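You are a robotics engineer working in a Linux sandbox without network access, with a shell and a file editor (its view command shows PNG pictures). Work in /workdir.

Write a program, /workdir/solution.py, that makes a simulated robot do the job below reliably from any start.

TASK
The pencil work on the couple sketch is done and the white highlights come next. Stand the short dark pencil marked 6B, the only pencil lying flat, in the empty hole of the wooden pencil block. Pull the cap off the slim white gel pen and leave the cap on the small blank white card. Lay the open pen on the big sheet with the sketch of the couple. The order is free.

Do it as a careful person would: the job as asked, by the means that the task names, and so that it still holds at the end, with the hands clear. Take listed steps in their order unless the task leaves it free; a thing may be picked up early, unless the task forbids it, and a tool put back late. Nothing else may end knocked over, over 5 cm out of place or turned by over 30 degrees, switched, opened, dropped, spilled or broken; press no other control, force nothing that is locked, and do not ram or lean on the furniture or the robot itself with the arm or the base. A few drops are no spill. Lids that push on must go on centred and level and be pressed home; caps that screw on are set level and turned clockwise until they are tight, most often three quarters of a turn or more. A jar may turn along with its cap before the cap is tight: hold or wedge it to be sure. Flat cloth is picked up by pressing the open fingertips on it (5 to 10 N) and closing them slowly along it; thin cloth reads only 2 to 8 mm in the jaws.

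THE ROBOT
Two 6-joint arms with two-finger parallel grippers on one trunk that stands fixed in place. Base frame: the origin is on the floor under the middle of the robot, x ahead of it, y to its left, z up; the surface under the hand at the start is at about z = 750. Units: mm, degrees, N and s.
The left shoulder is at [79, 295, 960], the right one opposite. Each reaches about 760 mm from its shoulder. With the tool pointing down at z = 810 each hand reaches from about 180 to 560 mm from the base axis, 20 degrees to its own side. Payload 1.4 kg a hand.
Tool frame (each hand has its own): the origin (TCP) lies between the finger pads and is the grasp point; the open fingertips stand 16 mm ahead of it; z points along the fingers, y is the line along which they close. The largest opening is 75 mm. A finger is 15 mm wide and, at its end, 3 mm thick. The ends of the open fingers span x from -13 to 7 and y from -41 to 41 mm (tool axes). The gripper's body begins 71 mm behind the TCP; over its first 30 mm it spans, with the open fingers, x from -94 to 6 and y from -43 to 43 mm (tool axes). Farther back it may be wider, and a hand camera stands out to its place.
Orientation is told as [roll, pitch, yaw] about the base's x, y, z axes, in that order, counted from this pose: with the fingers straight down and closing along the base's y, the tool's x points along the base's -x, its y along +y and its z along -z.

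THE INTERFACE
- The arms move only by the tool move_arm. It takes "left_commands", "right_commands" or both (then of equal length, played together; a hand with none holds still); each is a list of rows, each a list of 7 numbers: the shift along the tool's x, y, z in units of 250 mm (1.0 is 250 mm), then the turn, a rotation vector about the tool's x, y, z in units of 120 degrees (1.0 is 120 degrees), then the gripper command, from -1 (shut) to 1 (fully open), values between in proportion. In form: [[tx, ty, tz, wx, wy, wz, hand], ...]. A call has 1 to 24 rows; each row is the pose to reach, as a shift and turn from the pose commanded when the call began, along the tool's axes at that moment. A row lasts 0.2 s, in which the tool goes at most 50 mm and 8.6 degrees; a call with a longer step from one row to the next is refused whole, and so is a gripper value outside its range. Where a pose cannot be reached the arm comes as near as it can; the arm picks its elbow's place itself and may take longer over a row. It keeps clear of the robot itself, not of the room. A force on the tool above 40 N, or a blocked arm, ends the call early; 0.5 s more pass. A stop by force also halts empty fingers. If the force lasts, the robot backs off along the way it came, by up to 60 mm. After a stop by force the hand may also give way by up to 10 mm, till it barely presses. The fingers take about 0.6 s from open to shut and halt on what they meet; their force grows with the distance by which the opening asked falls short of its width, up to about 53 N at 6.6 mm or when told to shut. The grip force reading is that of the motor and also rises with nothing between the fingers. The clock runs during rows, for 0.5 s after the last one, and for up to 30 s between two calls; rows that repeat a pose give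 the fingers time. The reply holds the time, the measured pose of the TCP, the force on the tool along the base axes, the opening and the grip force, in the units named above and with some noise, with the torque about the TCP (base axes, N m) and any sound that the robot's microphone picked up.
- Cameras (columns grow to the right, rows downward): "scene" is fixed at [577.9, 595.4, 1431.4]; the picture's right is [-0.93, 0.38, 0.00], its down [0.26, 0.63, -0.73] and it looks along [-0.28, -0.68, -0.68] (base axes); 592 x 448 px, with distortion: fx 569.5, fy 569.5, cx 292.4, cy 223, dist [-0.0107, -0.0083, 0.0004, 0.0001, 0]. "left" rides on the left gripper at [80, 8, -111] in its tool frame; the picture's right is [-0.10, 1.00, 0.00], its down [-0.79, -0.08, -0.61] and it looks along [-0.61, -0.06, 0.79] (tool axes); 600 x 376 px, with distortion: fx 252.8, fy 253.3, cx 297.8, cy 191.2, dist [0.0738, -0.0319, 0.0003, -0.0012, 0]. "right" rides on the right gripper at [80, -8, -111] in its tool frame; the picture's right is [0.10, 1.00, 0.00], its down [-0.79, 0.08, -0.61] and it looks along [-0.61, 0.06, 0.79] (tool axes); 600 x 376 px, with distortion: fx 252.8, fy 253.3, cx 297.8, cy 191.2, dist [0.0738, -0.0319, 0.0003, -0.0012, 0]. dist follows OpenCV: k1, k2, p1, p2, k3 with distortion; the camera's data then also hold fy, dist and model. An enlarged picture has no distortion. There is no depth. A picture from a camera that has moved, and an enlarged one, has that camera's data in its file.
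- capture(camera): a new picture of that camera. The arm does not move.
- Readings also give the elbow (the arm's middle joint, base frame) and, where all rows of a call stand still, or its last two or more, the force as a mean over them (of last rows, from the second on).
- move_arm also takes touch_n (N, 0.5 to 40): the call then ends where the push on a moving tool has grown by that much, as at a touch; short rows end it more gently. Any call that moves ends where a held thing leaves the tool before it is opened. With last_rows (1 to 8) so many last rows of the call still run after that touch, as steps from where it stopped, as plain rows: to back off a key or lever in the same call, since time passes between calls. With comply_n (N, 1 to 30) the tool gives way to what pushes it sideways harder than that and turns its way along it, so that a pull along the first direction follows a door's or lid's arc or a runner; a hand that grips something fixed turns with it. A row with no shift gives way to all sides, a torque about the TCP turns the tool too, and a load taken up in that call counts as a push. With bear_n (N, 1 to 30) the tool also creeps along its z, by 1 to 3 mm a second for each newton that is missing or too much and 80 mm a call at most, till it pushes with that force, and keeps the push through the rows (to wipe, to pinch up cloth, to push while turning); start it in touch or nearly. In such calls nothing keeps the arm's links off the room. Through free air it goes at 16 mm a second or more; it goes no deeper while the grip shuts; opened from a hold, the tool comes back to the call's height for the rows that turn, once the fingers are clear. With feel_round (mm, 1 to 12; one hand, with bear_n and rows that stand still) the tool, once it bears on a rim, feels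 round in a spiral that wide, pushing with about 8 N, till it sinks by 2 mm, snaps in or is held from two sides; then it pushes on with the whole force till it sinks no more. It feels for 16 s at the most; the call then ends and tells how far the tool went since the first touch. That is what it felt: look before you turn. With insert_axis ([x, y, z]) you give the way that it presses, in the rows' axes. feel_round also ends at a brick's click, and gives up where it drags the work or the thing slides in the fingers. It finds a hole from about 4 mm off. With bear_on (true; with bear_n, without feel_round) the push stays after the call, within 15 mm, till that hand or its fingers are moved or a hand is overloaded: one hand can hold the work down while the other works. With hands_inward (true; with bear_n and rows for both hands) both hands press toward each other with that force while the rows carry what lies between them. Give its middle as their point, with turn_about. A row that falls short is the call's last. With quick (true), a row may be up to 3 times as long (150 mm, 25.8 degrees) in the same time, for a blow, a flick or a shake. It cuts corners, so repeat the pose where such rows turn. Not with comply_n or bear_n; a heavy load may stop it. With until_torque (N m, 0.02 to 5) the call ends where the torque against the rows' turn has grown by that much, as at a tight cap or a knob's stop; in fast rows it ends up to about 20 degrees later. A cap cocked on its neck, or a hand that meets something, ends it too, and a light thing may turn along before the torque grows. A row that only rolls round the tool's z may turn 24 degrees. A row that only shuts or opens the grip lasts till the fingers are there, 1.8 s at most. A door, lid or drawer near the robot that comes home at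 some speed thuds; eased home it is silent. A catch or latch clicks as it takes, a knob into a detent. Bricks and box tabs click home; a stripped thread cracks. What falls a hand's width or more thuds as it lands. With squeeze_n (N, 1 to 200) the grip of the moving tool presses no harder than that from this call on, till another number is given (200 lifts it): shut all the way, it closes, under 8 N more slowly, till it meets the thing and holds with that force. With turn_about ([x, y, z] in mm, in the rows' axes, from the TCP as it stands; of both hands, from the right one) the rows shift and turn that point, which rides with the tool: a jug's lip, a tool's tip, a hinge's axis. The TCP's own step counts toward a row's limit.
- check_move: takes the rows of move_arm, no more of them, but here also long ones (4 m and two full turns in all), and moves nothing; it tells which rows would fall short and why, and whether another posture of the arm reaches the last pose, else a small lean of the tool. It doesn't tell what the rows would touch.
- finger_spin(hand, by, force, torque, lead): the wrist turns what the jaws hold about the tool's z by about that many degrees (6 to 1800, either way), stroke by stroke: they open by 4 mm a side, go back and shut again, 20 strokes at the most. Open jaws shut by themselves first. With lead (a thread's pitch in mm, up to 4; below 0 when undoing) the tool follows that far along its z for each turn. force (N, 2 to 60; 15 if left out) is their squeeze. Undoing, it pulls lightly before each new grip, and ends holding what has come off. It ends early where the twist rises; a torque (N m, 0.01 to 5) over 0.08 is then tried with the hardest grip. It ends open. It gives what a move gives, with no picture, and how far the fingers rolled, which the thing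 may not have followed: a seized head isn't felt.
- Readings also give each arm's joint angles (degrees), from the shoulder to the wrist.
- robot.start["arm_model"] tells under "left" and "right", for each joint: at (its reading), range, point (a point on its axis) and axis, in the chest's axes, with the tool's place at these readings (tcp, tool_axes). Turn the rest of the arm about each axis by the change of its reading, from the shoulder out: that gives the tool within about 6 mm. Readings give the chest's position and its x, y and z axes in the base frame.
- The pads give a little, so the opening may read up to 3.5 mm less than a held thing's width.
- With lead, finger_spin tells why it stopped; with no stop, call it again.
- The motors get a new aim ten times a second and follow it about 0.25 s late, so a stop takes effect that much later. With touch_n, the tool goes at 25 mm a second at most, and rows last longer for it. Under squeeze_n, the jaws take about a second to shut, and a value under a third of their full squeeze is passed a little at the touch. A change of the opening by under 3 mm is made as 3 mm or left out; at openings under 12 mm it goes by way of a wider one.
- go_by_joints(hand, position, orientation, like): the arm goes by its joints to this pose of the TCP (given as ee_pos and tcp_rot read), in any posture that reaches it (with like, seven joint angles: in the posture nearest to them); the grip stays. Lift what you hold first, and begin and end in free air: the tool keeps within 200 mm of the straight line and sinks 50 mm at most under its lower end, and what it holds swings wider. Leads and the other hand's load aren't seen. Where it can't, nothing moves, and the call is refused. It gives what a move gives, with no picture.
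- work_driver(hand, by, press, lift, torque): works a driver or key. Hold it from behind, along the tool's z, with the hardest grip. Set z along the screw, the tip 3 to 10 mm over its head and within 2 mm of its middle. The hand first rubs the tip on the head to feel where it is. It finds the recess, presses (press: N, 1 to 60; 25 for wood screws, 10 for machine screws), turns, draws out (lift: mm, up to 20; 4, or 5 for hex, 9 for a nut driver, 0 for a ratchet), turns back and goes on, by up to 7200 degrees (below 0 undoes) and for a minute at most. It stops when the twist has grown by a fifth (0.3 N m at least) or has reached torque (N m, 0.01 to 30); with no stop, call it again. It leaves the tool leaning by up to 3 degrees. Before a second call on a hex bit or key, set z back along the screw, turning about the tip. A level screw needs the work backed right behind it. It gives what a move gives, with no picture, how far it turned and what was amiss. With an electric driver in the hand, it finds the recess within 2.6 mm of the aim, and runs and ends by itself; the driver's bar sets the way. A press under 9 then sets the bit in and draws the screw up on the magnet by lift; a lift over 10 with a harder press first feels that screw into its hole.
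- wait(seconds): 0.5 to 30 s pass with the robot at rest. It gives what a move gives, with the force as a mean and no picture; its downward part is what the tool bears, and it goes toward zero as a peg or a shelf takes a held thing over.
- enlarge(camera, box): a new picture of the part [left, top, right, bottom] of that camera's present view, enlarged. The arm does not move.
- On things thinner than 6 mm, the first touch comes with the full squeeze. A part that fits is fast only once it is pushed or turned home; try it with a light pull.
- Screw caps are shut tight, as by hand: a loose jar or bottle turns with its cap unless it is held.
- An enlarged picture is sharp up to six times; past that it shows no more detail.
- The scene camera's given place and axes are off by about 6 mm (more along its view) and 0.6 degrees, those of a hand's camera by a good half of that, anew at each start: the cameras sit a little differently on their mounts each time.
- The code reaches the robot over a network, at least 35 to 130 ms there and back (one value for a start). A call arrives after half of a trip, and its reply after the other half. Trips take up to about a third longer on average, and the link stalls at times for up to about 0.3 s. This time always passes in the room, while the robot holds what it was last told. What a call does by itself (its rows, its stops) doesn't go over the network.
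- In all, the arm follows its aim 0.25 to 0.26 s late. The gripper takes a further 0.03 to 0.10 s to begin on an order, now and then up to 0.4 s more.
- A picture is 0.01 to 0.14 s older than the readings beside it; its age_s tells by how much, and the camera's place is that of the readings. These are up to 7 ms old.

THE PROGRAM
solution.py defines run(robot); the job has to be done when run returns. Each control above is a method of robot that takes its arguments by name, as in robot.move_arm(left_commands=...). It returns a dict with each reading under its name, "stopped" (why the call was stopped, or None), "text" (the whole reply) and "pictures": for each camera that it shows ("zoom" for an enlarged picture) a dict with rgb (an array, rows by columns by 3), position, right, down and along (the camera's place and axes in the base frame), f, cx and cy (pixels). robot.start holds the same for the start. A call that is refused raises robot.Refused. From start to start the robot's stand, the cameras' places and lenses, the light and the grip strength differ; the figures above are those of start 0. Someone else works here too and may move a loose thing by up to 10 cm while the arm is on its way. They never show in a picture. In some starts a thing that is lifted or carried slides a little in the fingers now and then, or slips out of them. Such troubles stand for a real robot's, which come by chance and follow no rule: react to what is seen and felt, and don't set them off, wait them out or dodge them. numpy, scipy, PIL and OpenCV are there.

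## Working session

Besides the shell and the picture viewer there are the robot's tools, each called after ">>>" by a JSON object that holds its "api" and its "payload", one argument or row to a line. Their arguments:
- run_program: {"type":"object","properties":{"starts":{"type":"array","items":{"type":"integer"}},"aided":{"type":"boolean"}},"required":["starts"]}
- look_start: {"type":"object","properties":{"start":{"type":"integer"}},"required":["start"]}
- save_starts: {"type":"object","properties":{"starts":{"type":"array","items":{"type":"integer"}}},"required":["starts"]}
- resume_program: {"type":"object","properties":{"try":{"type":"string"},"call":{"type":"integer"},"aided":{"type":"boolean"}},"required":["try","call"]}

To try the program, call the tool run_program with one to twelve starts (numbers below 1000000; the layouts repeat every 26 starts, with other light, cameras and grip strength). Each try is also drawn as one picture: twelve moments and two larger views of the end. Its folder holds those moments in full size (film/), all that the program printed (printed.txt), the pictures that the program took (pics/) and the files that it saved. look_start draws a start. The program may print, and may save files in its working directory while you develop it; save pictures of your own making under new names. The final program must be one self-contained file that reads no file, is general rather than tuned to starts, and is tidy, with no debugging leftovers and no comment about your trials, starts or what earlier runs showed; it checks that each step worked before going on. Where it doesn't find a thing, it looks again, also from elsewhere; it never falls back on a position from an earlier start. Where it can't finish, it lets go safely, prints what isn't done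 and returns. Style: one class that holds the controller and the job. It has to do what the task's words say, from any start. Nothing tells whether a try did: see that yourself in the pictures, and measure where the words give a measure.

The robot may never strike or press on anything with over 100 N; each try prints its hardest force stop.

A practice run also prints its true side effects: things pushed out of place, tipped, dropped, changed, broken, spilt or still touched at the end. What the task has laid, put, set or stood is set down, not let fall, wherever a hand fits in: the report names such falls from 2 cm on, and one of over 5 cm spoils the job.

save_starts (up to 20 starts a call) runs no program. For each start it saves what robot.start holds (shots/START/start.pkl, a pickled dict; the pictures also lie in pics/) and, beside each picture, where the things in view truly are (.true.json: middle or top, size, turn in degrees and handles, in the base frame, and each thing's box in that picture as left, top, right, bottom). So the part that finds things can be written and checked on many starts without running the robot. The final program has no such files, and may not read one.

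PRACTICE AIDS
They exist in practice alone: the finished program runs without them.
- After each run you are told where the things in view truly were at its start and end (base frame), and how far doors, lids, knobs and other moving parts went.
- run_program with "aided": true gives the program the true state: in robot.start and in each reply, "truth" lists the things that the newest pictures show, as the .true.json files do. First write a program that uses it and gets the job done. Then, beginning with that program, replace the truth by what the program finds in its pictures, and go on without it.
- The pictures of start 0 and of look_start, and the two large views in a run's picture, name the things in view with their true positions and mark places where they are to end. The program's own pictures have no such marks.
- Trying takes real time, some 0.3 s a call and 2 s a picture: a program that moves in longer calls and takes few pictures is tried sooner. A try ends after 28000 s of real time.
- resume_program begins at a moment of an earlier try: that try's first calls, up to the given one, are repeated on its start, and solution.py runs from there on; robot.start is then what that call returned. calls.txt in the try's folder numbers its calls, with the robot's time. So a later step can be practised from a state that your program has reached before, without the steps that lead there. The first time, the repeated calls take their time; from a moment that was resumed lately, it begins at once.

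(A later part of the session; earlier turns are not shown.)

```bash
cd /workdir; cat dev/parts/d_rods.py
```

```text
    # ---------------------------------------------------------------- pencil, pen and cap
    # A rod's axis points to the pencil's point, the pen's nib or the cap's closed end.

    @staticmethod
    def rod_points(rod, count=7):
        return rod.centre + np.multiply.outer(np.linspace(-0.5, 0.5, count), RODS[rod.kind][0] * rod.axis)

    def pencils_in(self, view):
        """Pencils on the table: a yellow end with a navy shaft of the right length behind it."""
        size, radius = RODS["pencil"]
        block = self.box_mask(view, "block", 1.0)
        yellow = ((view.warmth > 0.72) & (view.light > 105.0) | (view.yellow > 55.0)) & ~block
        navy = (view.warmth < -0.14).astype(np.float32)
        ways = heading(np.radians(np.arange(360.0)))
        for pixels in self.blobs(yellow, 5):
            points = self.on_level(view, pixels, TABLE + radius)
            end = points.mean(axis=0)
            if not 1.5 < np.sqrt(points.var(axis=0).sum()) < 8.0:
                continue
            shafts = end + ways[:, None] * np.arange(8.0, 92.0, 2.0)[:, None]
            match = sample(navy, self.project(view, shafts)).mean(axis=1)
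            axis = unit((match * (ways @ ways[match.argmax()] > 0.99)) ** 4 @ ways)
            rod = Record(kind="pencil", centre=end + (size / 2 - 5.0) * axis, axis=axis)
            beside = np.vstack([self.rod_points(rod) + way * 13.0 * np.cross(UP, axis) for way in (-1, 1)])
            point = self.project(view, end + np.arange(92.0, 112.0)[:, None] * axis)
            beyond = self.project(view, end + np.arange(118.0, 130.0)[:, None] * axis)
            if (match.max() > 0.5 and sample(navy, self.project(view, beside)).mean() < 0.3
                    and sample(view.light, point).max() > 90.0 and sample(navy, beyond).mean() < 0.3
                    and not sample(block, np.vstack([point, self.project(view, self.rod_points(rod))])).any()):
                yield rod

    def white_mask(self, view):
        """Slim white things: brighter than the table round them, or a shade darker than the paper."""
        blue, wide = (view.light + 6.0) / np.exp(view.warmth), np.ones((35, 35))
        rise = cv2.morphologyEx(blue, cv2.MORPH_TOPHAT, wide)
        bright = (rise > np.maximum(45.0, 0.45 * cv2.dilate(rise, np.ones((7, 7))))) & (blue > 95.0)
        bright &= np.abs(view.warmth + 0.07) < 0.24
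        unlined = cv2.morphologyEx(view.light, cv2.MORPH_CLOSE, np.ones((3, 3)))
        shade = 1.0 - unlined / (cv2.morphologyEx(unlined, cv2.MORPH_CLOSE, wide) + 1.0)
        inner, outer = (self.box_mask(view, "card", border) | self.box_mask(view, "sheet", border)
                        for border in (-3.0, 2.5))
        shade *= inner & (shade < 0.6)
        mask = bright & ~outer | (shade > np.clip(0.5 * cv2.dilate(shade, np.ones((9, 9))), 0.06, 0.11))
        bridged = cv2.morphologyEx(mask.astype(np.uint8), cv2.MORPH_CLOSE, np.ones((11, 11))) > 0
        return mask | bridged & outer

    @staticmethod
    def profile(view, points):
        """The ends of a patch of points seen as a round rod, its widths, and each point's twelfth of it."""
        middle = points.mean(axis=0)
        axis = np.linalg.eigh(np.cov(points.T))[1][:, -1]
        along, across = (points - middle) @ axis, (points - middle) @ np.cross(UP, axis)
        height = view.eye[2] - middle[2]
        parts = ((along - along.min()) / np.ptp(along) * 11.999).astype(int)
        widths = np.array([across[parts == i].std() if np.any(parts == i) else 0.0 for i in range(12)])
        widths *= np.sqrt(12.0) / np.hypot(1.0, (middle - view.eye) @ np.cross(UP, axis) / height)
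        ends = middle + np.array([[along.min()], [along.max()]]) * axis
        overhang = np.abs((ends - view.eye) @ axis) / height * widths[[0, -1]] * 0.35
        return ends + (overhang * (1, -1))[:, None] * axis, widths, parts

    def white_rods_in(self, view):
        """Pens and caps, told apart by their length and their widths."""
        for pixels in self.blobs(self.white_mask(view), 60):
            points = self.on_level(view, pixels, TABLE + 5.5)
            ends, widths, parts = self.profile(view, points)
            if length(ends[1] - ends[0]) < 58.0 and np.sum(widths > 7.0) > 4:
                ends, widths, _ = self.profile(view, points[widths[parts] > 0.6 * np.sort(widths)[-3]])  # no clip
            size, usual = length(ends[1] - ends[0]), np.median(widths)
            if 20 < size < 175 and 5 < usual < 25 and self.in_reach(ends[0], 620) and self.visible(view, ends, 1.0).all(): self.note('  white', ends.mean(axis=0), np.degrees(bearing(ends[1] - ends[0])), 'size', size, widths)  # dbg
            if abs(size - 152.0) < 11.0 and 7.0 < usual < 18.0 and widths[[0, -1]].max() > 0.8 * usual:
                bare = widths[[0, -1]].min() < 0.72 * usual
                kind = "pen" if bare or "cap" in self.rods else "capped pen"
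                forward = widths[0] - widths[-1] if kind == "pen" else widths[-3:].sum() - widths[:3].sum()
            elif 23.0 < size < 39.0 and 8.5 < usual < 18.0:
                kind, forward = "cap", 1.0
            else:
                continue
            axis = unit(ends[1] - ends[0])
            if self.visible(view, ends + np.array([[-4.0], [4.0]]) * axis, 1.0).all():
                yield Record(kind=kind, centre=ends.mean(axis=0), axis=axis if forward > 0 else -axis)

    def rods_in(self, view, kinds):
        """The rods of some kinds that a view shows on the table within reach."""
        found = self.pencils_in(view) if "pencil" in kinds else self.white_rods_in(view)
        return [rod for rod in found if rod.kind in kinds and self.in_reach(rod.centre, 560.0)
                and (rod.kind != "cap" or self.bare[length(CELLS - rod.centre) < 20.0].sum() > 4)]

    def refit(self, view, rod):
        """A lying rod's place, refined by the part of it that a view shows. None if it is gone."""
        size, radius = RODS[rod.kind]
        if rod.kind == "pencil":
            mask, ends = view.warmth < -0.14, np.array(PAINTED) - size / 2
        else:
            mask, ends = self.white_mask(view), np.array([-0.5, 0.5]) * size
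        along, across = np.arange(ends[0] - 30.0, ends[1] + 30.0), np.arange(-18.0, 18.1, 0.5)
        aside, line = np.cross(UP, rod.axis), rod.centre + along[:, None] * rod.axis
        seen = self.visible(view, line, 1.0)
        patch = sample(mask, self.project(view, line[:, None] + across[:, None] * aside)) > 0.5
        patch = cv2.morphologyEx(patch.astype(np.uint8), cv2.MORPH_CLOSE, np.ones((15, 1)))
        cells = max(self.blobs(patch & seen[:, None], 150), default=None,
                    key=lambda cells: np.sum(np.abs(across[cells[:, 0]]) < 9.0))
        if cells is None:
            return None
        rows = np.unique(cells[:, 1])
        sides = np.array([across[cells[cells[:, 1] == row, 0]][[0, -1]] for row in rows])
        full = np.ptp(sides, axis=1) > (7.0 if rod.kind == "cap" else 0.0)
        if full.sum() < 12:
            return None
        rows, middles = rows[full], sides[full].mean(axis=1)
        slant, offset = np.polyfit(along[rows], middles, 1) if len(rows) > 60 else (0.0, np.median(middles))
        slide = 0.0
        for end, row, way in zip(ends, rows[[0, -1]], (-1, 1)):
            if seen[np.clip(row + 3 * way, 0, len(seen) - 1)]:
                blur = 2.0 + 1.3 * radius * abs((line[row] - view.eye) @ rod.axis) / (view.eye[2] - TABLE)
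                slide = np.clip(slide, along[row] - end - blur, along[row] - end + blur)
        expected = np.sum(seen & (along > ends[0] + slide) & (along < ends[1] + slide))
        self.note('  refit', view.camera, rod.kind, 'slide', slide, 'off', offset, 'slant', slant, len(rows), expected, along[rows[[0, -1]]] - ends)  # dbg
        if abs(slide) > 15.0 or abs(offset) > 11.0 or abs(slant) > 0.14 or len(rows) < 0.6 * expected:
            return None
        return Record(kind=rod.kind, centre=rod.centre + slide * rod.axis + offset * aside,
                      axis=unit(rod.axis + slant * aside))

    # ---------------------------------------------------------------- the holes and the upright pencil

    def holes(self):
        origin, axes = self.box_frame("block")
        return origin + HOLES[:, None] * axes[:, 0] + BOXES["block"][2] * UP

    def hole(self):
        return self.holes()[self.emptiness.argmax()]

    def vacancies(self, view):
        """For each hole, above 0 if it shows empty, below 0 if a dark shaft shows over it."""
        holes = self.holes()
        points = holes[:, None] + np.arange(3.0, 16.0, 3.0)[:, None] * UP
        wood = sample(view.light, self.project(view, (holes[1:] + holes[:-1]) / 2)).max()
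        seen = self.visible(view, points.reshape(-1, 3)).reshape(len(holes), -1).all(axis=1)
        return seen * (sample(view.light, self.project(view, points)).mean(axis=1) / wood - 0.45)

    def sight_butt(self, view, pencil, reach):
        """The ray to the middle of the upright pencil's yellow end, or None."""
        expected = pencil.centre - BUTT * pencil.axis
        scale = view.lens.focal[0] / ((expected - view.eye) @ view.axes[:, 2])
        found = []
        for pixels in self.blobs((view.warmth > 1.05) & (view.yellow > 22.0), 30.0 * scale ** 2):
            ray = self.rays(view, pixels.mean(axis=0))
            miss = length(np.cross(expected - view.eye, ray))
            if miss < reach and len(pixels) < 115.0 * scale ** 2:
                found.append((np.median(sample(view.warmth, pixels)) - miss / 60.0, *ray))
                self.note('  butt', view.camera, 'area', len(pixels) / scale ** 2, 'miss', miss, 'score', found[-1][0])  # dbg
        return np.array(max(found)[1:]) if found else None

    def sight_shaft(self, view, butt, axis, hinge):
        """The direction of the dark shaft from the yellow end; it can only have turned about `hinge`."""
        angles = np.radians(np.arange(-25.0, 25.1, 0.5))
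        axes = turn(angles[:, None] * hinge) @ axis
        across = unit(np.cross(axis, butt - view.eye)) * np.array([[-5.5], [-2.5], [0.0], [2.5], [5.5]])
        points = butt + axes[:, None, None] * np.arange(8.0, 44.0)[:, None, None] + across
        light = np.log(np.clip(sample(view.light, self.project(view, points)), 15.0, 80.0))
        score = light.mean(axis=1) @ np.array([0.5, -0.4, -0.2, -0.4, 0.5]) - 0.5 * np.abs(angles)
        self.note('  shaft', view.camera, np.degrees(angles[score.argmax()]), score.max(), score[50])  # dbg
        return axes[score.argmax()] if score.max() > 0.6 else axis

    def align_on_hole(self, view, pencil):
        """Shift a view's camera so that the empty hole shows exactly where the map has it."""
        steps = np.arange(-18.0, 18.1, 0.25)
        grid = np.stack([*np.meshgrid(steps, steps), np.zeros((len(steps),) * 2)], axis=-1)
        points, reach = self.hole() + grid, length(grid[36:-36, 36:-36])
        pixels, ends = self.project(view, points), self.project(view, self.rod_points(pencil)[[0, 3]])
        scale = view.lens.focal[0] / ((self.hole() - view.eye) @ view.axes[:, 2])
        usable = np.float32(self.in_frame(view, points) & (segment_distance(pixels, *ends) > 5.0 * scale))
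        if usable.mean() < 0.45:
            return False
        warmth = sample(view.warmth, pixels)
        warmer = np.float32(np.clip((warmth - np.median(warmth[usable > 0]) - 0.05) / 0.15, 0.0, 1.0))
        disc, ring = (cv2.matchTemplate(warmer * usable, np.float32(shape), cv2.TM_CCORR)
                      / (cv2.matchTemplate(usable, np.float32(shape), cv2.TM_CCORR) + 50.0)
                      for shape in (reach < HOLE_RIM, (reach >= HOLE_RIM) & (reach < 9.0)))
        score = disc - ring
        offset = grid[36:-36, 36:-36].reshape(-1, 3)[score.argmax()]
        self.note('  hole', view.camera, offset, score.max(), usable.mean())  # dbg
        if score.max() < 0.55 or np.abs(offset).max() > 8.9:
            return False
        view.eye = view.eye - offset
        return True
```

```bash
cd /workdir; cat dev/parts/e_plan.py
```

```text
    # ---------------------------------------------------------------- looking for things

    def tour(self):
        """Views of the whole table from several postures of both arms."""
        for x, y, yaw, lean in ((330, 300, 0, 0), (420, 230, 20, 15), (330, 150, 50, 15), (330, 160, -25, 5)):
            for side, way in zip(SIDES, (1, -1)):
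                tool = attitude(heading(np.radians(-way * yaw)), lean)
                q = self.solve(side, np.array([x, way * y, TABLE + 255.0]), tool)
                if q is not None and not self.held[side] and self.travel(side, q):
                    yield self.look(side)

    def search(self, centre):
        """Views of a place from above, then of the whole table."""
        sides = sorted((side for side in SIDES if not self.held[side]),
                       key=lambda side: length(centre - self.arms[side].points[0]))
        for side, height in product(sides, (260.0, 350.0)):
            if OTHER[side] in sides:
                self.park(OTHER[side])
            q = self.vantage(side, centre + 80.0 * np.array([[0, 0, 0], *heading(np.arange(6.0))]),
                             lambda eye: 2.0 - length(eye - height * UP) / 150.0)
            self.arms[side].grip = 0.0
            if q is not None and self.travel(side, q):
                yield self.look(side)
        yield from self.tour()

    def survey(self):
        """Map the boxes, the empty hole, the rods and the bare table."""
        views = [self.develop(side, self.robot.start["pictures"][side]) for side in SIDES]
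        for view in views:
            self.register(view)
        for side in SIDES:
            self.shift([side], max(TABLE + 240.0 - self.aimed_pose(side)[0][2], 0.0) * UP, 30.0)
            self.arms[side].grip = 0.0
        sightings = []
        for view in chain(self.tour(), views):
            sightings += self.rods_in(view, ["pencil"]) + self.rods_in(view, ["capped pen"])
            even = cv2.morphologyEx(view.light, cv2.MORPH_GRADIENT, np.ones((7, 7))) < 25.0
            plain = sample(even & (view.light < 165.0), self.project(view, CELLS)) > 0.9
            if not any(view is first for first in views):
                self.bare |= plain & self.visible(view, CELLS, 10.0)
                self.emptiness += self.vacancies(view) if "block" in view.boxes else 0.0
        for rod in sorted(sightings, key=lambda rod: sum(self.agree(rod, other) for other in sightings)):
            self.rods[rod.kind] = rod
        for rod in self.rods.values():
            self.bare |= segment_distance(CELLS, *self.rod_points(rod, 2)) < 22.0
        self.note('map', {n: self.state[SLOT[n]] * (1, 1, 57.3) for n in self.mapped}, {k: r.centre for k, r in self.rods.items()}, self.emptiness, self.bare.mean())  # dbg

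    @staticmethod
    def agree(rod, other):
        return (rod.kind == other.kind and length(rod.centre - other.centre) < 20.0
                and (rod.axis @ other.axis > 0.9 or rod.kind == "cap"))

    def locate(self, *kinds):
        """Find a rod on the table. It counts once two sightings agree."""
        sightings = [self.rods[kind] for kind in kinds if kind in self.rods]
        last = sightings[0].centre if sightings else CELLS.mean(axis=0)
        for view in self.search(np.array([last[0], last[1], TABLE])):
            found = sorted(self.rods_in(view, kinds), key=lambda rod: length(rod.centre - last))
            for rod in found:
                if any(self.agree(rod, other) for other in sightings):
                    self.note('located', rod.kind, rod.centre, np.degrees(bearing(rod.axis)))  # dbg
                    self.rods[rod.kind] = rod
                    return rod
            sightings += found
        self.note('NOT FOUND', kinds)  # dbg
        return None

    def locate_box(self, name):
        """A view that shows a box, which puts it on the map afresh, or None."""
        centre = self.box_frame(name)[0] if name in self.mapped else CELLS.mean(axis=0)
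        return next((view for view in self.search(centre) if name in view.boxes), None)

    # ---------------------------------------------------------------- planning
    # A grasp names a hand, the place along the rod, the way that the hand faces along it, its lean
    # and its opening. An option is a tuple of grasps made together. Spots are many rods in one record.

    def grasp_pose(self, rod, grasp):
        tool = attitude(grasp.way * rod.axis, grasp.lean)
        place = (rod.centre + grasp.along * rod.axis) * (1, 1, 0)
        return place + self.touch_height(tool)[..., None] * UP, tool

    def hover(self, rod, grasp, height=HOVER):
        place, tool = self.grasp_pose(rod, grasp)
        return self.solve(grasp.side, place + height * UP, tool)

    def ease(self, rod, option):
        """The least joint leeway on the way down to an option's grasps."""
        return np.min([self.comfort(grasp.side, place + height * UP, tool) for grasp in option
                       for place, tool in [self.grasp_pose(rod, grasp)] for height in (-15.0, HOVER)], axis=0)

    def feasible(self, rod, option, now=True):
        """Whether the hands reach an option's grasps and have room there."""
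        if self.ease(rod, option) < 3.5:
            return False
        qs = {side: self.arms[side].aim if self.held[side] and now else PARKED for side in SIDES}
        qs.update({grasp.side: self.hover(rod, grasp, 0.0) for grasp in option})
        others = [self.rod_points(other, 25) for other in self.lying(rod.kind)]
        return all(q is not None for q in qs.values()) and all(
            self.clearance(grasp.side, qs[grasp.side], qs[OTHER[grasp.side]], grasp.opening)[1] > 4.0
            and all(self.arm_distance(grasp.side, qs[grasp.side], grasp.opening, points).min() > 7.0
                    for points in others) for grasp in option)

    def lying(self, but):
        """The rods that lie on the table, but for one kind."""
        away = {but, *self.done, *(rod.kind for rod in self.held.values() if rod)}
        return [rod for kind, rod in self.rods.items() if kind not in away]

    @staticmethod
    def plain_options():
        return [(Record(side=side, along=0.0, way=way, lean=lean, opening=opening),) for opening, lean, side, way
                in product((36.0, 22.0), (10.0, 32.0, -15.0), SIDES, (-1, 1))]

    @staticmethod
    def spots(kind, centres):
        axes = heading(np.radians(np.arange(0.0, 360.0, 15.0)))
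        centres = np.array(centres) * (1, 1, 0) + (TABLE + RODS[kind][1]) * UP
        return Record(kind=kind, centre=np.repeat(centres, len(axes), axis=0), axis=np.tile(axes, (len(centres), 1)))

    @staticmethod
    def some(spots, index):
        return Record(kind=spots.kind, centre=spots.centre[index], axis=spots.axis[index])

    def spot_on(self, name, kind, grasp):
        """The best spot for a rod on the card or the sheet, well inside its edges, or None."""
        origin, axes = self.box_frame(name)
        shares = np.linspace(-0.25, 0.25, 5)
        spots = self.spots(kind, origin + (np.array(list(product(shares, shares, [0]))) * BOXES[name]) @ axes.T)
        spots = self.some(spots, self.box_gap(name, self.rod_points(spots)).max(axis=0) < -20.0)
        ease = self.ease(spots, (grasp,))
        order = np.argsort(length(spots.centre - origin) / 4.0 - np.minimum(ease, 12.0) - 0.05 * ease)
        candidates = (self.some(spots, i) for i in order[ease[order] > 5.0][:40])
        return next((spot for spot in candidates if self.feasible(spot, (grasp,))), None)

    def spot_aside(self, rod, grasp, options):
        """A spot on the bare table where a grasp can lay a rod and one of some options can take it."""
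        spots = self.spots(rod.kind, CELLS[::11][length((CELLS[::11] - rod.centre)[:, :2]) < 330.0])
        points = self.rod_points(spots)
        taken = np.vstack([CELLS[~self.bare], *(self.rod_points(other) for other in self.lying(rod.kind))])
        room = np.min([cKDTree(taken).query(points)[0], points[..., 0] - CELLS[:, 0].min(),
                       *(self.box_gap(name, points) - BOXES[name][2] / 2 for name in self.mapped)], axis=(0, 1))
        roomiest = np.argsort(length(spots.centre - rod.centre) / 20.0 - np.minimum(room, 60.0))[:500]
        spots, room = self.some(spots, roomiest), room[roomiest]
        ease = np.minimum(self.ease(spots, (grasp,)), np.max([self.ease(spots, o) for o in options[:6]], axis=0))
        order = np.argsort(length(spots.centre - rod.centre) / 40.0 - spots.axis @ rod.axis
                           - np.minimum(ease, 15.0) - np.minimum(room, 60.0) / 5.0)
        candidates = (self.some(spots, i) for i in order[(ease[order] > 6.0) & (room[order] > 20.0)][:20])
        return next((spot for spot in candidates if self.feasible(spot, (grasp,))
                     and any(self.feasible(spot, option, False) for option in options)), None)

    # ---------------------------------------------------------------- picking and laying

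    def hold(self, grasp, rod):
        """Note how a rod lies in a hand."""
        place, tool = self.pose(grasp.side)
        self.held[grasp.side] = Record(kind=rod.kind, centre=(rod.centre - place) @ tool,
                                       axis=rod.axis @ tool, grasp=grasp)

    def carried(self, side):
        place, tool = self.pose(side)
        rod = self.held[side]
        return Record(kind=rod.kind, centre=place + tool @ rod.centre, axis=tool @ rod.axis)

    def holds(self, side):
        """Whether a hand still has its rod, going by the opening of its jaws."""
        if self.held[side]:
            self.rods[self.held[side].kind] = self.carried(side)
            if self.opening(side) < 2.0:
                self.note('LOST', side, self.held[side].kind)  # dbg
                self.held[side] = None
        return self.held[side] is not None

    def let_go(self, sides):
        """Open the hands on the table and lift them off."""
        self.grip(sides, max(self.opening(side) for side in sides) + 14.0)
        self.held.update(dict.fromkeys(sides))
        self.shift(sides, (HOVER + 10.0) * UP)

    def pick(self, rod, option):
        """Take a rod off the table, looking at it twice on the way down."""
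        sides = [grasp.side for grasp in option]
        seen = dict.fromkeys(sides, rod)
        for side in sorted(SIDES, key=lambda side: side == sides[0])[:-1]:
            self.park(side)
        for grasp in option:
            self.arms[grasp.side].grip = grasp.opening
            q = self.hover(rod, grasp)
            if q is None or not self.travel(grasp.side, q):
                return False
        for last in (False, True):
            seen = {side: self.refit(self.look(side), seen[side]) for side in sides}
            if not all(seen.values()):
                self.shift(sides, 40.0 * last * UP)
                return False
            poses = {grasp.side: self.grasp_pose(seen[grasp.side], grasp) for grasp in option}
            if not last:
                self.glide({side: (place + 18.0 * UP, tool) for side, (place, tool) in poses.items()})
            self.settle(poses)
        if self.touch_down(poses):
            for grasp in option:
                self.hold(grasp, seen[grasp.side])
            self.grip(sides, 0.0)
            self.note('gripped', [(self.opening(s), self.reply[s + '_finger_force'], self.held[s].centre) for s in sides])  # dbg
            if all(4.0 < self.opening(side) < 18.0 for side in sides):
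                for grasp in option:
                    self.learn_touch(grasp.side)
                    self.centre_in_jaws(grasp, rod.kind)
                return self.shift(sides, 35.0 * UP, 8.0) and all([self.holds(side) for side in sides])
        self.let_go(sides)
        return False

    def centre_in_jaws(self, grasp, kind):
        """The shut jaws have drawn the rod to their middle, while it still lies on the table."""
        place, tool = self.pose(grasp.side)
        held = self.held[grasp.side]
        axis = grasp.way * unit(np.cross(tool[:, 1], UP))
        centre = (place + (held.centre @ held.axis) * axis) * (1, 1, 0) + (TABLE + RODS[kind][1]) * UP
        self.hold(grasp, Record(kind=kind, centre=centre, axis=axis))

    def lay(self, side, spot, name=None):
        """Set the held rod down on a spot, which is on the box `name` if that is given."""
        grasp = self.held[side].grasp
        q = self.hover(spot, grasp, 30.0)
        if not self.held[OTHER[side]]:
            self.park(OTHER[side])
        if q is None or not self.travel(side, q, 25.0) or not self.holds(side):
            return False
        if name and not self.paper_under(self.look(side), spot, name):
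            return False
        if not self.touch_down({side: self.grasp_pose(spot, grasp)}, 5.0):
            return False
        self.holds(side)
        self.let_go([side])
        return True

    def paper_under(self, view, spot, name):
        """Whether the card or the sheet still lies all round a spot."""
        points = (self.rod_points(spot, 5)[:, None] + 18.0 * heading(np.arange(0.0, 6.2, 0.7))).reshape(-1, 3)
        points = points * (1, 1, 0) + TABLE * UP
        pixels = self.project(view, points[self.visible(view, points)])
        white = (sample(view.light, pixels) > 130.0) & (np.abs(sample(view.warmth, pixels)) < 0.2)
        self.note('paper', name, white.sum(), len(white), self.box_gap(name, self.rod_points(spot)).max())  # dbg
        return np.sum(~white) <= 0.1 * len(white) and self.box_gap(name, self.rod_points(spot)).max() < -12.0

    def set_aside(self, side, options=None):
        """Lay the held rod on the bare table, where one of some options can take it up again."""
        grasp = self.held[side].grasp
        spot = self.spot_aside(self.carried(side), grasp, options or [(grasp,)])
        self.note('set aside', side, spot)  # dbg
        return spot is not None and self.lay(side, spot)

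    def take(self, rod, options):
        """Pick a rod up by the first feasible option, moving it to a handier spot if there is none."""
        for _ in range(2):
            if rod is None or not options:
                break
            option = next((option for option in options if self.feasible(rod, option)), None)
            self.note('take', rod.kind, option)  # dbg
            if option:
                return option if self.pick(rod, option) else None
            option = next((option for option in self.plain_options() if self.feasible(rod, option)
                           and self.spot_aside(rod, option[0], options)), None)
            self.note('relay', option)  # dbg
            if not (option and self.pick(rod, option) and self.set_aside(option[0].side, options)):
                break
            rod = self.locate(rod.kind)
        return None
```

```bash
cd /workdir; cat dev/parts/f_job.py; cat dev/build.py dev/edit.py dev/replay.py dev/exp_white.txt
```

```text
    # ---------------------------------------------------------------- standing the pencil

    @staticmethod
    def upright_pose(held, butt, facing):
        """The pose of a hand that holds the pencil point up, with its yellow end at `butt`."""
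        ahead = unit(UP - held.axis * held.axis[2])
        tool = (np.array([facing, np.cross(UP, facing), UP]).T
                @ np.array([ahead, np.cross(held.axis, ahead), held.axis]))
        return butt - tool @ (held.centre - RODS["pencil"][0] / 2 * held.axis), tool

    def way_in(self, side, held):
        """The best direction in which a hand can bring the pencil between its neighbours, or None."""
        ways = []
        for normal, skew in product((-90.0, 90.0), (0.0, -12.0, 12.0, -24.0, 24.0)):
            facing = heading(self.state[SLOT["block"]][2] + np.radians(normal + skew))
            butts = self.hole() + np.array([22.0 * UP - 65.0 * facing, 10.0 * UP, -(HOLE_DEPTH + 12.0) * UP])
            places, tool = self.upright_pose(held, butts, facing)
            comfort = self.comfort(side, places, tool).min()
            if comfort > 4.0:
                before, over = (self.solve(side, place, tool) for place in places[:2])
                if self.clearance(side, before, PARKED, 7.0)[1] > 10.0:
                    ways.append(Record(facing=facing, before=before, over=over,
                                       score=min(comfort, 18.0) - 0.3 * abs(skew)))
        return max(ways, key=lambda way: way.score, default=None)

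    def standing_options(self, rod):
        """The grasps with which a lying pencil can go on into the hole, the best first."""
        scored = []
        for opening, lean, side in product((36.0, 22.0), (-25.0, -21.0), SIDES):
            grasp = Record(side=side, along=5.0, way=1, lean=lean, opening=opening)
            place, tool = self.grasp_pose(rod, grasp)
            way = self.way_in(side, Record(centre=(rod.centre - place) @ tool, axis=rod.axis @ tool))
            if way:
                scored.append((way.score + opening - lean, (grasp,)))
        return [option for _, option in sorted(scored, key=lambda item: -item[0])]

    def bring_to_hole(self, side, way):
        """Post the other hand's camera and bring the upright pencil over the hole."""
        hole, watcher, broadside = self.hole(), OTHER[side], self.box_frame("block")[1][:, 1]

        def suits(eyes):
            level, rise = unit(eyes * (1, 1, 0)), unit(eyes)[:, 2]
            return np.min([5.0 * (np.abs(level @ broadside) - 0.45), 3.0 * (0.85 - rise), 5.0 * (rise - 0.3),
                           3.0 * (np.abs(np.cross(level, way.facing)[:, 2]) - 0.55),
                           (450.0 - length(eyes)) / 150.0], axis=0)

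        self.arms[watcher].grip = 0.0
        q = self.vantage(watcher, hole + np.outer([0.0, 25.0, 50.0], UP), suits, way.over)
        if q is None or not (self.travel(side, way.before, 25.0) and self.travel(watcher, q) and self.holds(side)):
            return False
        views = self.close_views(side, self.hole()[None])
        pencil = self.carried(side)
        if length(self.hole() - hole) > 20.0 or not any([self.align_on_hole(view, pencil) for view in views]):
            return False
        ray = self.sight_butt(views[0], pencil, 30.0)
        if ray is None:
            return False
        normal = np.cross(ray, np.cross(pencil.axis, ray))
        slide = (views[0].eye - pencil.centre + BUTT * pencil.axis) @ normal / (pencil.axis @ normal)
        self.note('slide', slide)  # dbg
        self.held[side].centre += slide * self.held[side].axis
        pose = self.upright_pose(self.held[side], self.hole() + 16.0 * UP, way.facing)
        return self.glide({side: (pose[0] - 45.0 * way.facing, pose[1])}) and self.glide({side: pose}, 10.0)

    def close_views(self, side, watched):
        """Enlarged views of the pencil and the hole from its own hand, and of `watched` from the other."""
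        own = np.vstack([self.rod_points(self.carried(side))[:3], self.hole()])
        views = [self.look(camera) for camera in (side, OTHER[side])]
        return [self.zoom(view, points, 18.0) for view, points in zip(views, (own, watched))]

    def gauge(self, side):
        """Measure the upright pencil against the hole with both hands' cameras."""
        views = self.close_views(side, np.vstack([self.rod_points(self.carried(side))[:4], self.hole()]))
        pencil = self.carried(side)
        rays = [self.sight_butt(view, pencil, 25.0) for view in views]
        if any(ray is None for ray in rays):
            return False

        def crossing():
            across = [np.eye(3) - np.outer(ray, ray) for ray in rays]
            skins = [view.eye + 0.8 * RODS["pencil"][1] * unit(ray * (1, 1, 0)) for view, ray in zip(views, rays)]
            return np.linalg.solve(sum(across), sum(a @ skin for a, skin in zip(across, skins)))

        old = pencil.centre  # dbg
        pencil.centre = crossing() + BUTT * pencil.axis
        if not any([self.align_on_hole(view, pencil) for view in views]):
            return False
        pencil.axis = self.sight_shaft(views[1], crossing(), pencil.axis, self.pose(side)[1][:, 1])
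        pencil.centre = crossing() + BUTT * pencil.axis
        self.hold(self.held[side].grasp, pencil)
        self.note('gauge', pencil.centre - old, 'butt', self.butt_offset(side), 'axis', pencil.axis * 57.3, 'gap', (views[0].eye - views[1].eye) @ unit(np.cross(*rays)))  # dbg
        self.truth('drawing pencil')  # dbg
        return True

    def butt_offset(self, side):
        return self.rod_points(self.carried(side))[0] - self.hole()

    def steer(self, side, height):
        """Bring the pencil upright, with its end `height` mm over the hole."""
        offset, (place, tool) = self.butt_offset(side), self.aimed_pose(side)
        tilt = np.cross(self.carried(side).axis, UP)
        swing = turn(tilt * (length(tilt) > 0.025))
        lever = self.pose(side)[0] - self.hole() - offset
        return self.glide({side: (place + height * UP - offset + swing @ lever - lever, swing @ tool)}, 8.0)

    def peck(self, side):
        """Centre the pencil just over the hole and push it in. False if it meets the rim."""
        for _ in range(14):
            offset = self.butt_offset(side)
            miss = length(offset[:2])
            if offset[2] < 1.0 or offset[2] < 4.5 and miss < 0.6 or offset[2] < 2.5 and miss < 0.9:
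                break
            step = 0.8 * offset * (1, 1, 0) + np.clip(offset[2] - 3.0, -0.7, 4.0) * UP
            if not (self.nudge(side, self.hole(), -step) and self.holds(side)):
                return False
        offset = self.butt_offset(side)
        self.note('peck', _, offset)  # dbg
        if length(offset[:2]) > 1.6:
            return False
        for step, reached in ((offset[2] + 6.0, -1.3), (5.0, -6.0)):
            if not self.nudge(side, self.hole(), -step * UP) or self.butt_offset(side)[2] > reached:
                self.note('RIM', self.butt_offset(side))  # dbg
                return False
        return True

    def sink(self, side):
        """Lower the pencil inside the hole till it stops. True if it is near the bottom."""
        for _ in range(10):
            before = self.butt_offset(side)[2]
            if before < 1.5 - HOLE_DEPTH or not self.shift([side], -min(9.0, before + HOLE_DEPTH + 2.0) * UP, 5.0):
                break
            self.note('  sink', self.butt_offset(side), self.pose(side)[0] - self.aimed_pose(side)[0], self.reply[side + '_ft_force'], self.carried(side).axis * 57.3)  # dbg
            if self.pose(side)[0][2] - self.aimed_pose(side)[0][2] > 18.0 or not self.holds(side):
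                break
        return self.holds(side) and self.butt_offset(side)[2] < 18.0 - HOLE_DEPTH

    def raise_pencil(self, side):
        for _ in range(4):
            if self.holds(side) and self.butt_offset(side)[2] < 9.0:
                self.shift([side], (15.0 - self.butt_offset(side)[2]) * UP, 8.0)

    def insert(self, side):
        for _ in range(10):
            if not (self.holds(side) and self.gauge(side)):
                return False
            if length(self.butt_offset(side)[:2]) > 5.0 or length(self.carried(side).axis[:2]) > 0.04:
                self.steer(side, 11.0)
            elif self.steer(side, 7.0) and self.holds(side) and self.peck(side) and self.sink(side):
                return True
            self.raise_pencil(side)
        return False

    def stand_pencil(self):
        if "block" not in self.mapped and not self.locate_box("block"):
            return False
        rod = self.locate("pencil")
        option = rod and self.take(rod, self.standing_options(rod))
        if not option:
            return False
        side = option[0].side
        for _ in range(4):
            way = self.holds(side) and self.way_in(side, self.held[side])
            if not way:
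                break
            if self.bring_to_hole(side, way):
                if self.insert(side):
                    self.grip([side], 20.0)
                    self.held[side] = None
                self.shift([side], 8.0 * UP - 40.0 * way.facing, 8.0)
                self.shift([side], 25.0 * UP - 35.0 * way.facing)
                if not self.holds(side):
                    views = [self.look(camera) for camera in SIDES]
                    self.note('stands?', [self.vacancies(view) for view in views])  # dbg
                    return sum(self.vacancies(view) for view in views)[self.emptiness.argmax()] < 0.0
            if self.holds(side):
                self.locate_box("block")
        return False

    # ---------------------------------------------------------------- the pen and its cap

    def pull_aims(self, poses, force, needed):
        """Aims that make the hands pull apart, or None if they'd lack room when they spring back.

        The poses are raised as far as it takes to keep that spring clear of the table.
        """
        rise = 0.0
        for _ in range(3):
            qs = {side: self.solve(side, place + rise * UP, tool) for side, (place, tool) in poses.items()}
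            if any(q is None for q in qs.values()):
                return None
            aims = {side: self.strained(side, qs[side], force * unit(poses[side][0] - poses[OTHER[side]][0]))
                    for side in SIDES}
            room = np.min([self.clearance(side, aims[side], PARKED) for side in SIDES], axis=0)
            if room[0] > 8.0:
                break
            rise += 12.0 - room[0]
        return aims if room[1] > needed and all(self.leeway(side, aims[side]) > 0.5 for side in SIDES) else None

    def pulling_poses(self, poses):
        """The hands' poses, shifted together to the nearest place with room for a hard pull."""
        steps = np.arange(-120.0, 121.0, 40.0)
        offsets = sorted(np.array(list(product(steps, steps, (0.0, 40.0)))), key=lambda o: length(o * (1, 1, 3)))
        for (most, needed), offset in product(((28.0, 30.0), (28.0, 14.0), (16.0, 14.0)), offsets):
            shifted = {side: (place + offset, tool) for side, (place, tool) in poses.items()}
            if all(self.pull_aims(shifted, share * most, needed) for share in (0.5, 1.0, 0.0, 0.25, 0.75)):
                self.note('pull offset', offset, most, needed)  # dbg
                return shifted
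        return poses

    def pull_apart(self):
        """Pull ever harder along the pen with both hands. True once they come apart."""
        first = {side: self.aimed_pose(side) for side in SIDES}
        poses = self.pulling_poses(first)
        spans = {side: poses[side][0] - poses[OTHER[side]][0] for side in SIDES}
        for force in np.arange(0.0, 35.0, 3.0):
            aims = self.pull_aims(poses, force, 8.0)
            if not aims or not self.drive({side: [aims[side]] for side in SIDES}, 8.0):
                break
            gap = length(self.pose("left")[0] - self.pose("right")[0]) - length(spans["left"])
            self.note('pull', force, gap, *[(float(self.pose(s)[0][2].round()), self.reply[s + '_ft_force'], self.reply[s + '_wrist_torque'], self.opening(s)) for s in SIDES])  # dbg
            if gap > 32.0:
                self.truth('gel pen', 'pen cap')  # dbg
                self.glide({side: (place + 15.0 * UP + 40.0 * unit(spans[side]), tool)
                            for side, (place, tool) in poses.items()})
                return True
        self.glide(first, 8.0)
        self.touch_down({side: (place + (self.touch_height(tool) - place[2]) * UP, tool)
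                         for side, (place, tool) in first.items()}, 5.0)
        self.let_go(SIDES)
        return False

    def uncap(self):
        rod = self.locate("capped pen", "pen")
        if rod and rod.kind == "pen":
            self.rods["cap"] = Record(kind="cap", centre=self.rods.pop("capped pen", rod).centre, axis=rod.axis)
            return True
        option = self.take(rod, [
            (Record(side=side, along=-42.0, way=1, lean=lean, opening=opening),
             Record(side=OTHER[side], along=61.0, way=-1, lean=lean, opening=opening))
            for opening, lean, side in product((36.0, 24.0), (38.0, 30.0), SIDES)])
        if not (option and self.pull_apart() and all([self.holds(side) for side in SIDES])):
            return False
        for grasp, kind in zip(option, ("pen", "cap")):
            held = self.held[grasp.side]
            step = -grasp.way * (RODS[held.kind][0] - RODS[kind][0]) / 2
            held.kind, held.centre, grasp.along = kind, held.centre + step * held.axis, grasp.along - step
            self.rods[kind] = self.carried(grasp.side)
        del self.rods["capped pen"]
        self.deliver("cap", "card", once=True)
        return True

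    def deliver(self, kind, name, once=False):
        """Bring the pen or the cap onto its paper, handing it over by way of the table if need be."""
        if name not in self.mapped and not self.locate_box(name):
            return False
        for _ in range(1 if once else 5):
            side = next((side for side in SIDES if self.holds(side) and self.held[side].kind == kind), None)
            spot = side and self.spot_on(name, kind, self.held[side].grasp)
            if spot:
                if self.lay(side, spot, name):
                    return once or self.lies_on(kind, name)
                self.locate_box(name)
                continue
            options = [option for option in self.plain_options() if self.spot_on(name, kind, option[0])]
            if not (self.set_aside(side, options) if side else self.take(self.locate(kind), options)):
                return False
        return False

    def lies_on(self, kind, name):
        view = self.locate_box(name)
        if view:
            self.zoom(view, self.rod_points(self.rods[kind]), 50.0)
        return True

    def truth(self, *names):  # dbg
        if 'truth' not in self.robot.start: return  # dbg
        for t in self.robot.capture(camera='scene').get('truth', []):  # dbg
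            if t['name'] in names and (t['name'] != 'drawing pencil' or t['size'][0] < 130):  # dbg
                self.note('TRUTH', t['name'], t.get('centre'), t.get('yaw'), t.get('tilt'))  # dbg
  # dbg
    def run(self):
        self.survey()
        steps = {"pencil": self.stand_pencil, "capped pen": self.uncap,
                 "pen": lambda: self.deliver("pen", "sheet"), "cap": lambda: self.deliver("cap", "card")}
        for name, step in steps.items():
            for _ in range(2):
                ok = step()
                self.note('STEP', name, ok)  # dbg
                if ok:
                    self.done.add(name)
                    break
                if any(self.held.values()):
                    return
        for side in SIDES:
            self.park(side)


def run(robot):
    job = Job(robot)
    try:  # dbg
        job.run()  # dbg
    finally:  # dbg
        pickle.dump((job.shots, {k: v for k, v in robot.start.items()}), open('shots.pkl', 'wb'))  # dbg
import glob,sys
src=''.join(open(f).read() for f in sorted(glob.glob('/workdir/dev/parts/*.py')))
open('/workdir/dev/sol.py','w').write(src)
if len(sys.argv)>1:
    if sys.argv[1]=='final': src=''.join(l for l in src.splitlines(True) if not l.rstrip().endswith('# dbg'))
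    open('/workdir/solution.py','w').write(src)
import os
os.chdir('/workdir/dev/parts')
A,B,C,D,E,F='a_head.py b_motion.py c_vision.py d_rods.py e_plan.py f_job.py'.split()
def sub(p,a,b,end=None):
    s=open(p).read()
    assert a in s,(p,a)
    if end is None:
        assert s.count(a)==1,(p,a,s.count(a))
        s=s.replace(a,b)
    else:
        i=s.index(a); j=s.index(end,i+1); s=s[:i]+b+s[j:]
    open(p,'w').write(s)
"""load(run) -> job, get(n): view number n (1-based) with the job's state as it was"""
import pickle,glob,sys,os,cv2,numpy as np
sys.path.insert(0,'/workdir/dev')
from sol import *
def load(run):
    d=glob.glob('/workdir/runs/'+run+'*')[0] if not os.path.isdir('/workdir/runs/'+run) else '/workdir/runs/'+run
    shots,start=pickle.load(open(d+'/shots.pkl','rb'))
    job=Job(Record(start=start))
    files=sorted(glob.glob(d+'/v[0-9]*.png'))
    if not files: files=[f for f in sorted(glob.glob(d+'/pics/*.png')) if not f.endswith('000_scene.png')]
    def get(n,reg=True):
        cam,pic,reply,state,spread,mapped,extra=shots[n-1]
        zoom=pic['f']>(262 if cam!='scene' else 1e9) or not np.any(pic.get('dist',[0]))
        base=get(n-1) if zoom else None
        job.reply=reply; job.state=state.copy(); job.spread=spread.copy(); job.mapped=set(mapped)
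        ex=pickle.loads(extra); job.rods,job.held=ex[:2]
        if len(ex)>2: job.emptiness,job.bare=ex[2:4]
        v=job.develop(cam,dict(pic,rgb=cv2.imread(files[n-1])[...,::-1].copy()))
        job.shots=[0]*n
        if zoom: v.eye,v.axes=base.eye,base.axes
        elif cam!='scene' and reg:
            note=job.note; job.note=lambda *a:None; job.register(v); job.note=note
        return v
    job.nshots=len(shots); job.cams=[s[0] for s in shots]
    return job,get
old = Job.run
def exp(self):
    self.survey()
    self.note('STEP', self.stand_pencil()); self.done.add('pencil')
    self.note('STEP', self.uncap())
    def shots(kind):
        self.truth('gel pen', 'pen cap')
        for _, v in zip(range(4), self.search(self.rods[kind].centre * (1, 1, 0) + TABLE * UP)): self.note('VIEW', kind, self.rods_in(v, ['pen', 'cap']))
    self.set_aside('left'); shots('pen')
    opts = self.plain_options()
    def move(kind, c):
        o = self.take(self.locate(kind) or self.rods[kind], [o for o in opts if o[0].side == 'left' and o[0].lean == 32])
        if not o: return
        sp = self.spots(kind, [c]); self.lay('left', self.some(sp, self.ease(sp, o).argmax())); shots(kind)
    card, sheet = self.box_frame('card')[0], self.box_frame('sheet')[0]
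    move('cap', sheet + (-90, -20, 0)); move('pen', card + (-40, -55, 0))
    self.note('STEP', self.deliver('cap', 'sheet'))
    self.note('STEP', self.deliver('pen', 'sheet'))
    self.note('STEP', self.deliver('cap', 'card'))
Job.run = exp
```

```bash
cd /workdir/dev; python3 build.py; cat sol.py exp_white.txt > ../solution.py; tail -30 ../solution.py | head -12; python3 -c "import ast;ast.parse(open('/workdir/solution.py').read())"
```

```text
        for side in SIDES:
            self.park(side)


def run(robot):
    job = Job(robot)
    try:  # dbg
        job.run()  # dbg
    finally:  # dbg
        pickle.dump((job.shots, {k: v for k, v in robot.start.items()}), open('shots.pkl', 'wb'))  # dbg
old = Job.run
def exp(self):
```

>>> {"api": "run_program", "payload": {
  "starts": [9,10,11],
  "aided": true
}}

```text
start 9: the program crashed; ended at 123 s after 120 calls; force stops 0; side effects: none; picture: runs/011_start9/film.png
truly, at the start (base frame, mm): drawing pencil middle [330.0, 50.0, 753.0], turned 0.0 degrees; hole 4 of the pencil block top [424.0, -100.0, 758.0], turned 0.0 degrees; gel pen middle [350.0, 200.0, 755.0], turned -90.0 degrees; sketch sheet middle [625.0, 108.0, 750.0], its own corners [[476.0, 212.0, 750.0], [477.0, 2.0, 750.0], [774.0, 3.0, 750.0], [773.0, 213.0, 750.0]], 100% lying open; drawing pencil middle [340.0, -100.0, 845.0], turned 11.0 degrees; drawing pencil middle [368.0, -100.0, 836.0], turned -7.0 degrees; drawing pencil middle [396.0, -100.0, 839.0], turned -12.0 degrees; drawing pencil middle [452.0, -100.0, 845.0], turned -1.0 degrees; pencil block middle [410.0, -100.0, 775.0], turned 0.0 degrees; drawing pencil middle [480.0, -100.0, 836.0], turned -1.0 degrees; pen cap middle [350.0, 143.0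, 757.0], turned -90.0 degrees; small mount board middle [390.0, 380.0, 751.0], turned -90.0 degrees; block eraser middle [550.0, -175.0, 756.0], turned 10.0 degrees; battery eraser middle [583.0, -244.0, 759.0], turned -6.0 degrees; eraser button middle [604.0, -247.0, 769.0], slid to -0.0 (shut 0.0, open 2.0); blending brush middle [645.0, 265.0, 754.0], turned -179.0 degrees
truly, at the end (base frame, mm): drawing pencil middle [425.0, -103.0, 816.0], turned 150.0 degrees; hole 4 of the pencil block top [425.0, -102.0, 758.0], turned 0.0 degrees; gel pen middle [351.0, 199.0, 755.0], turned -89.0 degrees; sketch sheet middle [625.0, 108.0, 750.0], its own corners [[476.0, 212.0, 750.0], [477.0, 2.0, 750.0], [774.0, 3.0, 750.0], [773.0, 213.0, 750.0]], 100% lying open; pen cap middle [336.0, 141.0, 757.0], turned 13.0 degrees; small mount board middle [390.0, 380.0, 751.0], turned -90.0 degrees; drawing pencil middle [341.0, -101.0, 845.0], turned -2.0 degrees; drawing pencil middle [369.0, -101.0, 836.0], turned -5.0 degrees; drawing pencil middle [397.0, -102.0, 839.0], turned -2.0 degrees; pencil block middle [411.0, -102.0, 775.0], turned 0.0 degrees; drawing pencil middle [453.0, -102.0, 845.0], turned -3.0 degrees; drawing pencil middle [481.0, -102.0, 836.0], turned 9.0 degrees; blending brush middle [645.0, 265.0, 754.0], turned -179.0 degrees; blending stump middle [661.0, 254.0, 755.0], turned 180.0 degrees; paper slip middle [672.0, -5.0, 750.0], its own corners [[700.0, 1.0, 750.0], [643.0, 0.0, 750.0], [643.0, -10.0, 750.0], [700.0, -10.0, 750.0]], 100% lying open; block eraser middle [550.0, -175.0, 756.0], turned 10.0 degrees
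truly, parts that move: eraser button slides from 0 (shut) to 2 (open) mm: -0 at the start, -0 to -0 on the way, -0 at the end; eraser nib turns from 0 (shut) to 360 (open) degrees: -0 at the start, -0 to -0 on the way, -0 at the end
Traceback (most recent call last):
  File "solution.py", line 1540, in run
    job.run()  # dbg
    ~~~~~~~^^
  File "solution.py", line 1551, in exp
    self.set_aside('left'); shots('pen')
    ~~~~~~~~~~~~~~^^^^^^^^
  File "solution.py", line 1218, in set_aside
    grasp = self.held[side].grasp
            ^^^^^^^^^^^^^^^^^^^^^
AttributeError: 'NoneType' object has no attribute 'grasp'

start 10: the program ran to its end; ended at 361 s after 244 calls; force stops 1, the hardest at 40 N; side effects: none; picture: runs/011_start10/film.png
truly, at the start (base frame, mm): drawing pencil middle [280.0, 0.0, 753.0], turned 0.0 degrees; hole 4 of the pencil block top [374.0, -150.0, 758.0], turned 0.0 degrees; gel pen middle [300.0, 150.0, 755.0], turned -90.0 degrees; sketch sheet middle [575.0, 58.0, 750.0], its own corners [[426.0, 162.0, 750.0], [427.0, -48.0, 750.0], [724.0, -47.0, 750.0], [723.0, 163.0, 750.0]], 100% lying open; drawing pencil middle [346.0, -150.0, 839.0], turned -12.0 degrees; drawing pencil middle [402.0, -150.0, 845.0], turned -1.0 degrees; drawing pencil middle [318.0, -150.0, 836.0], turned -7.0 degrees; drawing pencil middle [290.0, -150.0, 845.0], turned 11.0 degrees; drawing pencil middle [430.0, -150.0, 836.0], turned -1.0 degrees; pencil block middle [360.0, -150.0, 775.0], turned 0.0 degrees; block eraser middle [500.0, -225.0, 756.0], turned 10.0 degrees; pen cap middle [300.0, 93.0, 757.0], turned -90.0 degrees; small mount board middle [340.0, 330.0, 751.0], turned -90.0 degrees; battery eraser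 middle [533.0, -294.0, 759.0], turned -6.0 degrees; eraser button middle [554.0, -297.0, 769.0], slid to -0.0 (shut 0.0, open 2.0); kneaded eraser middle [615.0, -220.0, 756.0]
truly, at the end (base frame, mm): drawing pencil middle [375.0, -151.0, 816.0], turned -121.0 degrees; hole 4 of the pencil block top [374.0, -150.0, 758.0], turned 0.0 degrees; gel pen middle [300.0, 274.0, 757.0], turned -75.0 degrees; sketch sheet middle [574.0, 58.0, 750.0], its own corners [[426.0, 163.0, 750.0], [425.0, -47.0, 750.0], [722.0, -47.0, 750.0], [723.0, 163.0, 750.0]], 100% lying open; drawing pencil middle [290.0, -150.0, 845.0], turned 14.0 degrees; drawing pencil middle [346.0, -150.0, 839.0], turned 4.0 degrees; drawing pencil middle [318.0, -150.0, 836.0], turned 9.0 degrees; drawing pencil middle [402.0, -150.0, 845.0], turned 7.0 degrees; drawing pencil middle [430.0, -150.0, 836.0], turned 8.0 degrees; pencil block middle [360.0, -150.0, 775.0], turned 0.0 degrees; block eraser middle [500.0, -225.0, 756.0], turned 10.0 degrees; small mount board middle [339.0, 329.0, 751.0], turned -90.0 degrees; pen cap middle [475.0, 41.0, 757.0], turned -120.0 degrees; battery eraser middle [533.0, -294.0, 759.0], turned -6.0 degrees; eraser button middle [554.0, -297.0, 769.0], slid to -0.0 (shut 0.0, open 2.0); blending brush middle [595.0, 215.0, 754.0], turned -179.0 degrees
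truly, parts that move: eraser button slides from 0 (shut) to 2 (open) mm: -0 at the start, -0 to -0 on the way, -0 at the end; eraser nib turns from 0 (shut) to 360 (open) degrees: -0 at the start, -0 to -0 on the way, -0 at the end

start 11: the program ran to its end; ended at 369 s after 263 calls; force stops 0; side effects: none; picture: runs/011_start11/film.png
truly, at the start (base frame, mm): drawing pencil middle [330.0, -50.0, 753.0], turned 0.0 degrees; hole 4 of the pencil block top [424.0, -200.0, 758.0], turned 0.0 degrees; gel pen middle [350.0, 100.0, 755.0], turned -90.0 degrees; sketch sheet middle [625.0, 8.0, 750.0], its own corners [[476.0, 112.0, 750.0], [477.0, -98.0, 750.0], [774.0, -97.0, 750.0], [773.0, 113.0, 750.0]], 100% lying open; drawing pencil middle [340.0, -200.0, 845.0], turned 11.0 degrees; drawing pencil middle [368.0, -200.0, 836.0], turned -7.0 degrees; drawing pencil middle [396.0, -200.0, 839.0], turned -12.0 degrees; drawing pencil middle [452.0, -200.0, 845.0], turned -1.0 degrees; drawing pencil middle [480.0, -200.0, 836.0], turned -1.0 degrees; pencil block middle [410.0, -200.0, 775.0], turned 0.0 degrees; pen cap middle [350.0, 43.0, 757.0], turned -90.0 degrees; small mount board middle [390.0, 280.0, 751.0], turned -90.0 degrees; block eraser middle [550.0, -275.0, 756.0], turned 10.0 degrees; battery eraser middle [583.0, -344.0, 759.0], turned -6.0 degrees; eraser button middle [604.0, -347.0, 769.0], slid to -0.0 (shut 0.0, open 2.0); kneaded eraser middle [665.0, -270.0, 756.0]
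truly, at the end (base frame, mm): drawing pencil middle [426.0, -199.0, 816.0], turned 22.0 degrees; hole 4 of the pencil block top [425.0, -200.0, 758.0], turned 0.0 degrees; gel pen middle [351.0, 222.0, 757.0], turned 46.0 degrees; sketch sheet middle [621.0, 9.0, 750.0], its own corners [[474.0, 116.0, 750.0], [472.0, -94.0, 750.0], [769.0, -97.0, 750.0], [771.0, 113.0, 750.0]], 100% lying open; drawing pencil middle [341.0, -200.0, 845.0], turned 3.0 degrees; drawing pencil middle [369.0, -200.0, 836.0], turned 5.0 degrees; drawing pencil middle [397.0, -200.0, 839.0], turned 14.0 degrees; drawing pencil middle [453.0, -200.0, 845.0], turned 10.0 degrees; drawing pencil middle [481.0, -200.0, 836.0], turned 15.0 degrees; pencil block middle [411.0, -200.0, 775.0], turned 0.0 degrees; small mount board middle [390.0, 280.0, 751.0], turned -90.0 degrees; pen cap middle [524.0, -7.0, 757.0], turned -124.0 degrees; block eraser middle [550.0, -275.0, 756.0], turned 10.0 degrees; battery eraser middle [583.0, -344.0, 759.0], turned -6.0 degrees; eraser button middle [604.0, -347.0, 769.0], slid to -0.0 (shut 0.0, open 2.0); blending brush middle [645.0, 165.0, 754.0], turned -179.0 degrees
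truly, parts that move: eraser button slides from 0 (shut) to 2 (open) mm: -0 at the start, -0 to -0 on the way, -0 at the end; eraser nib turns from 0 (shut) to 360 (open) degrees: -0 at the start, -0 to -0 on the way, -0 at the end
```

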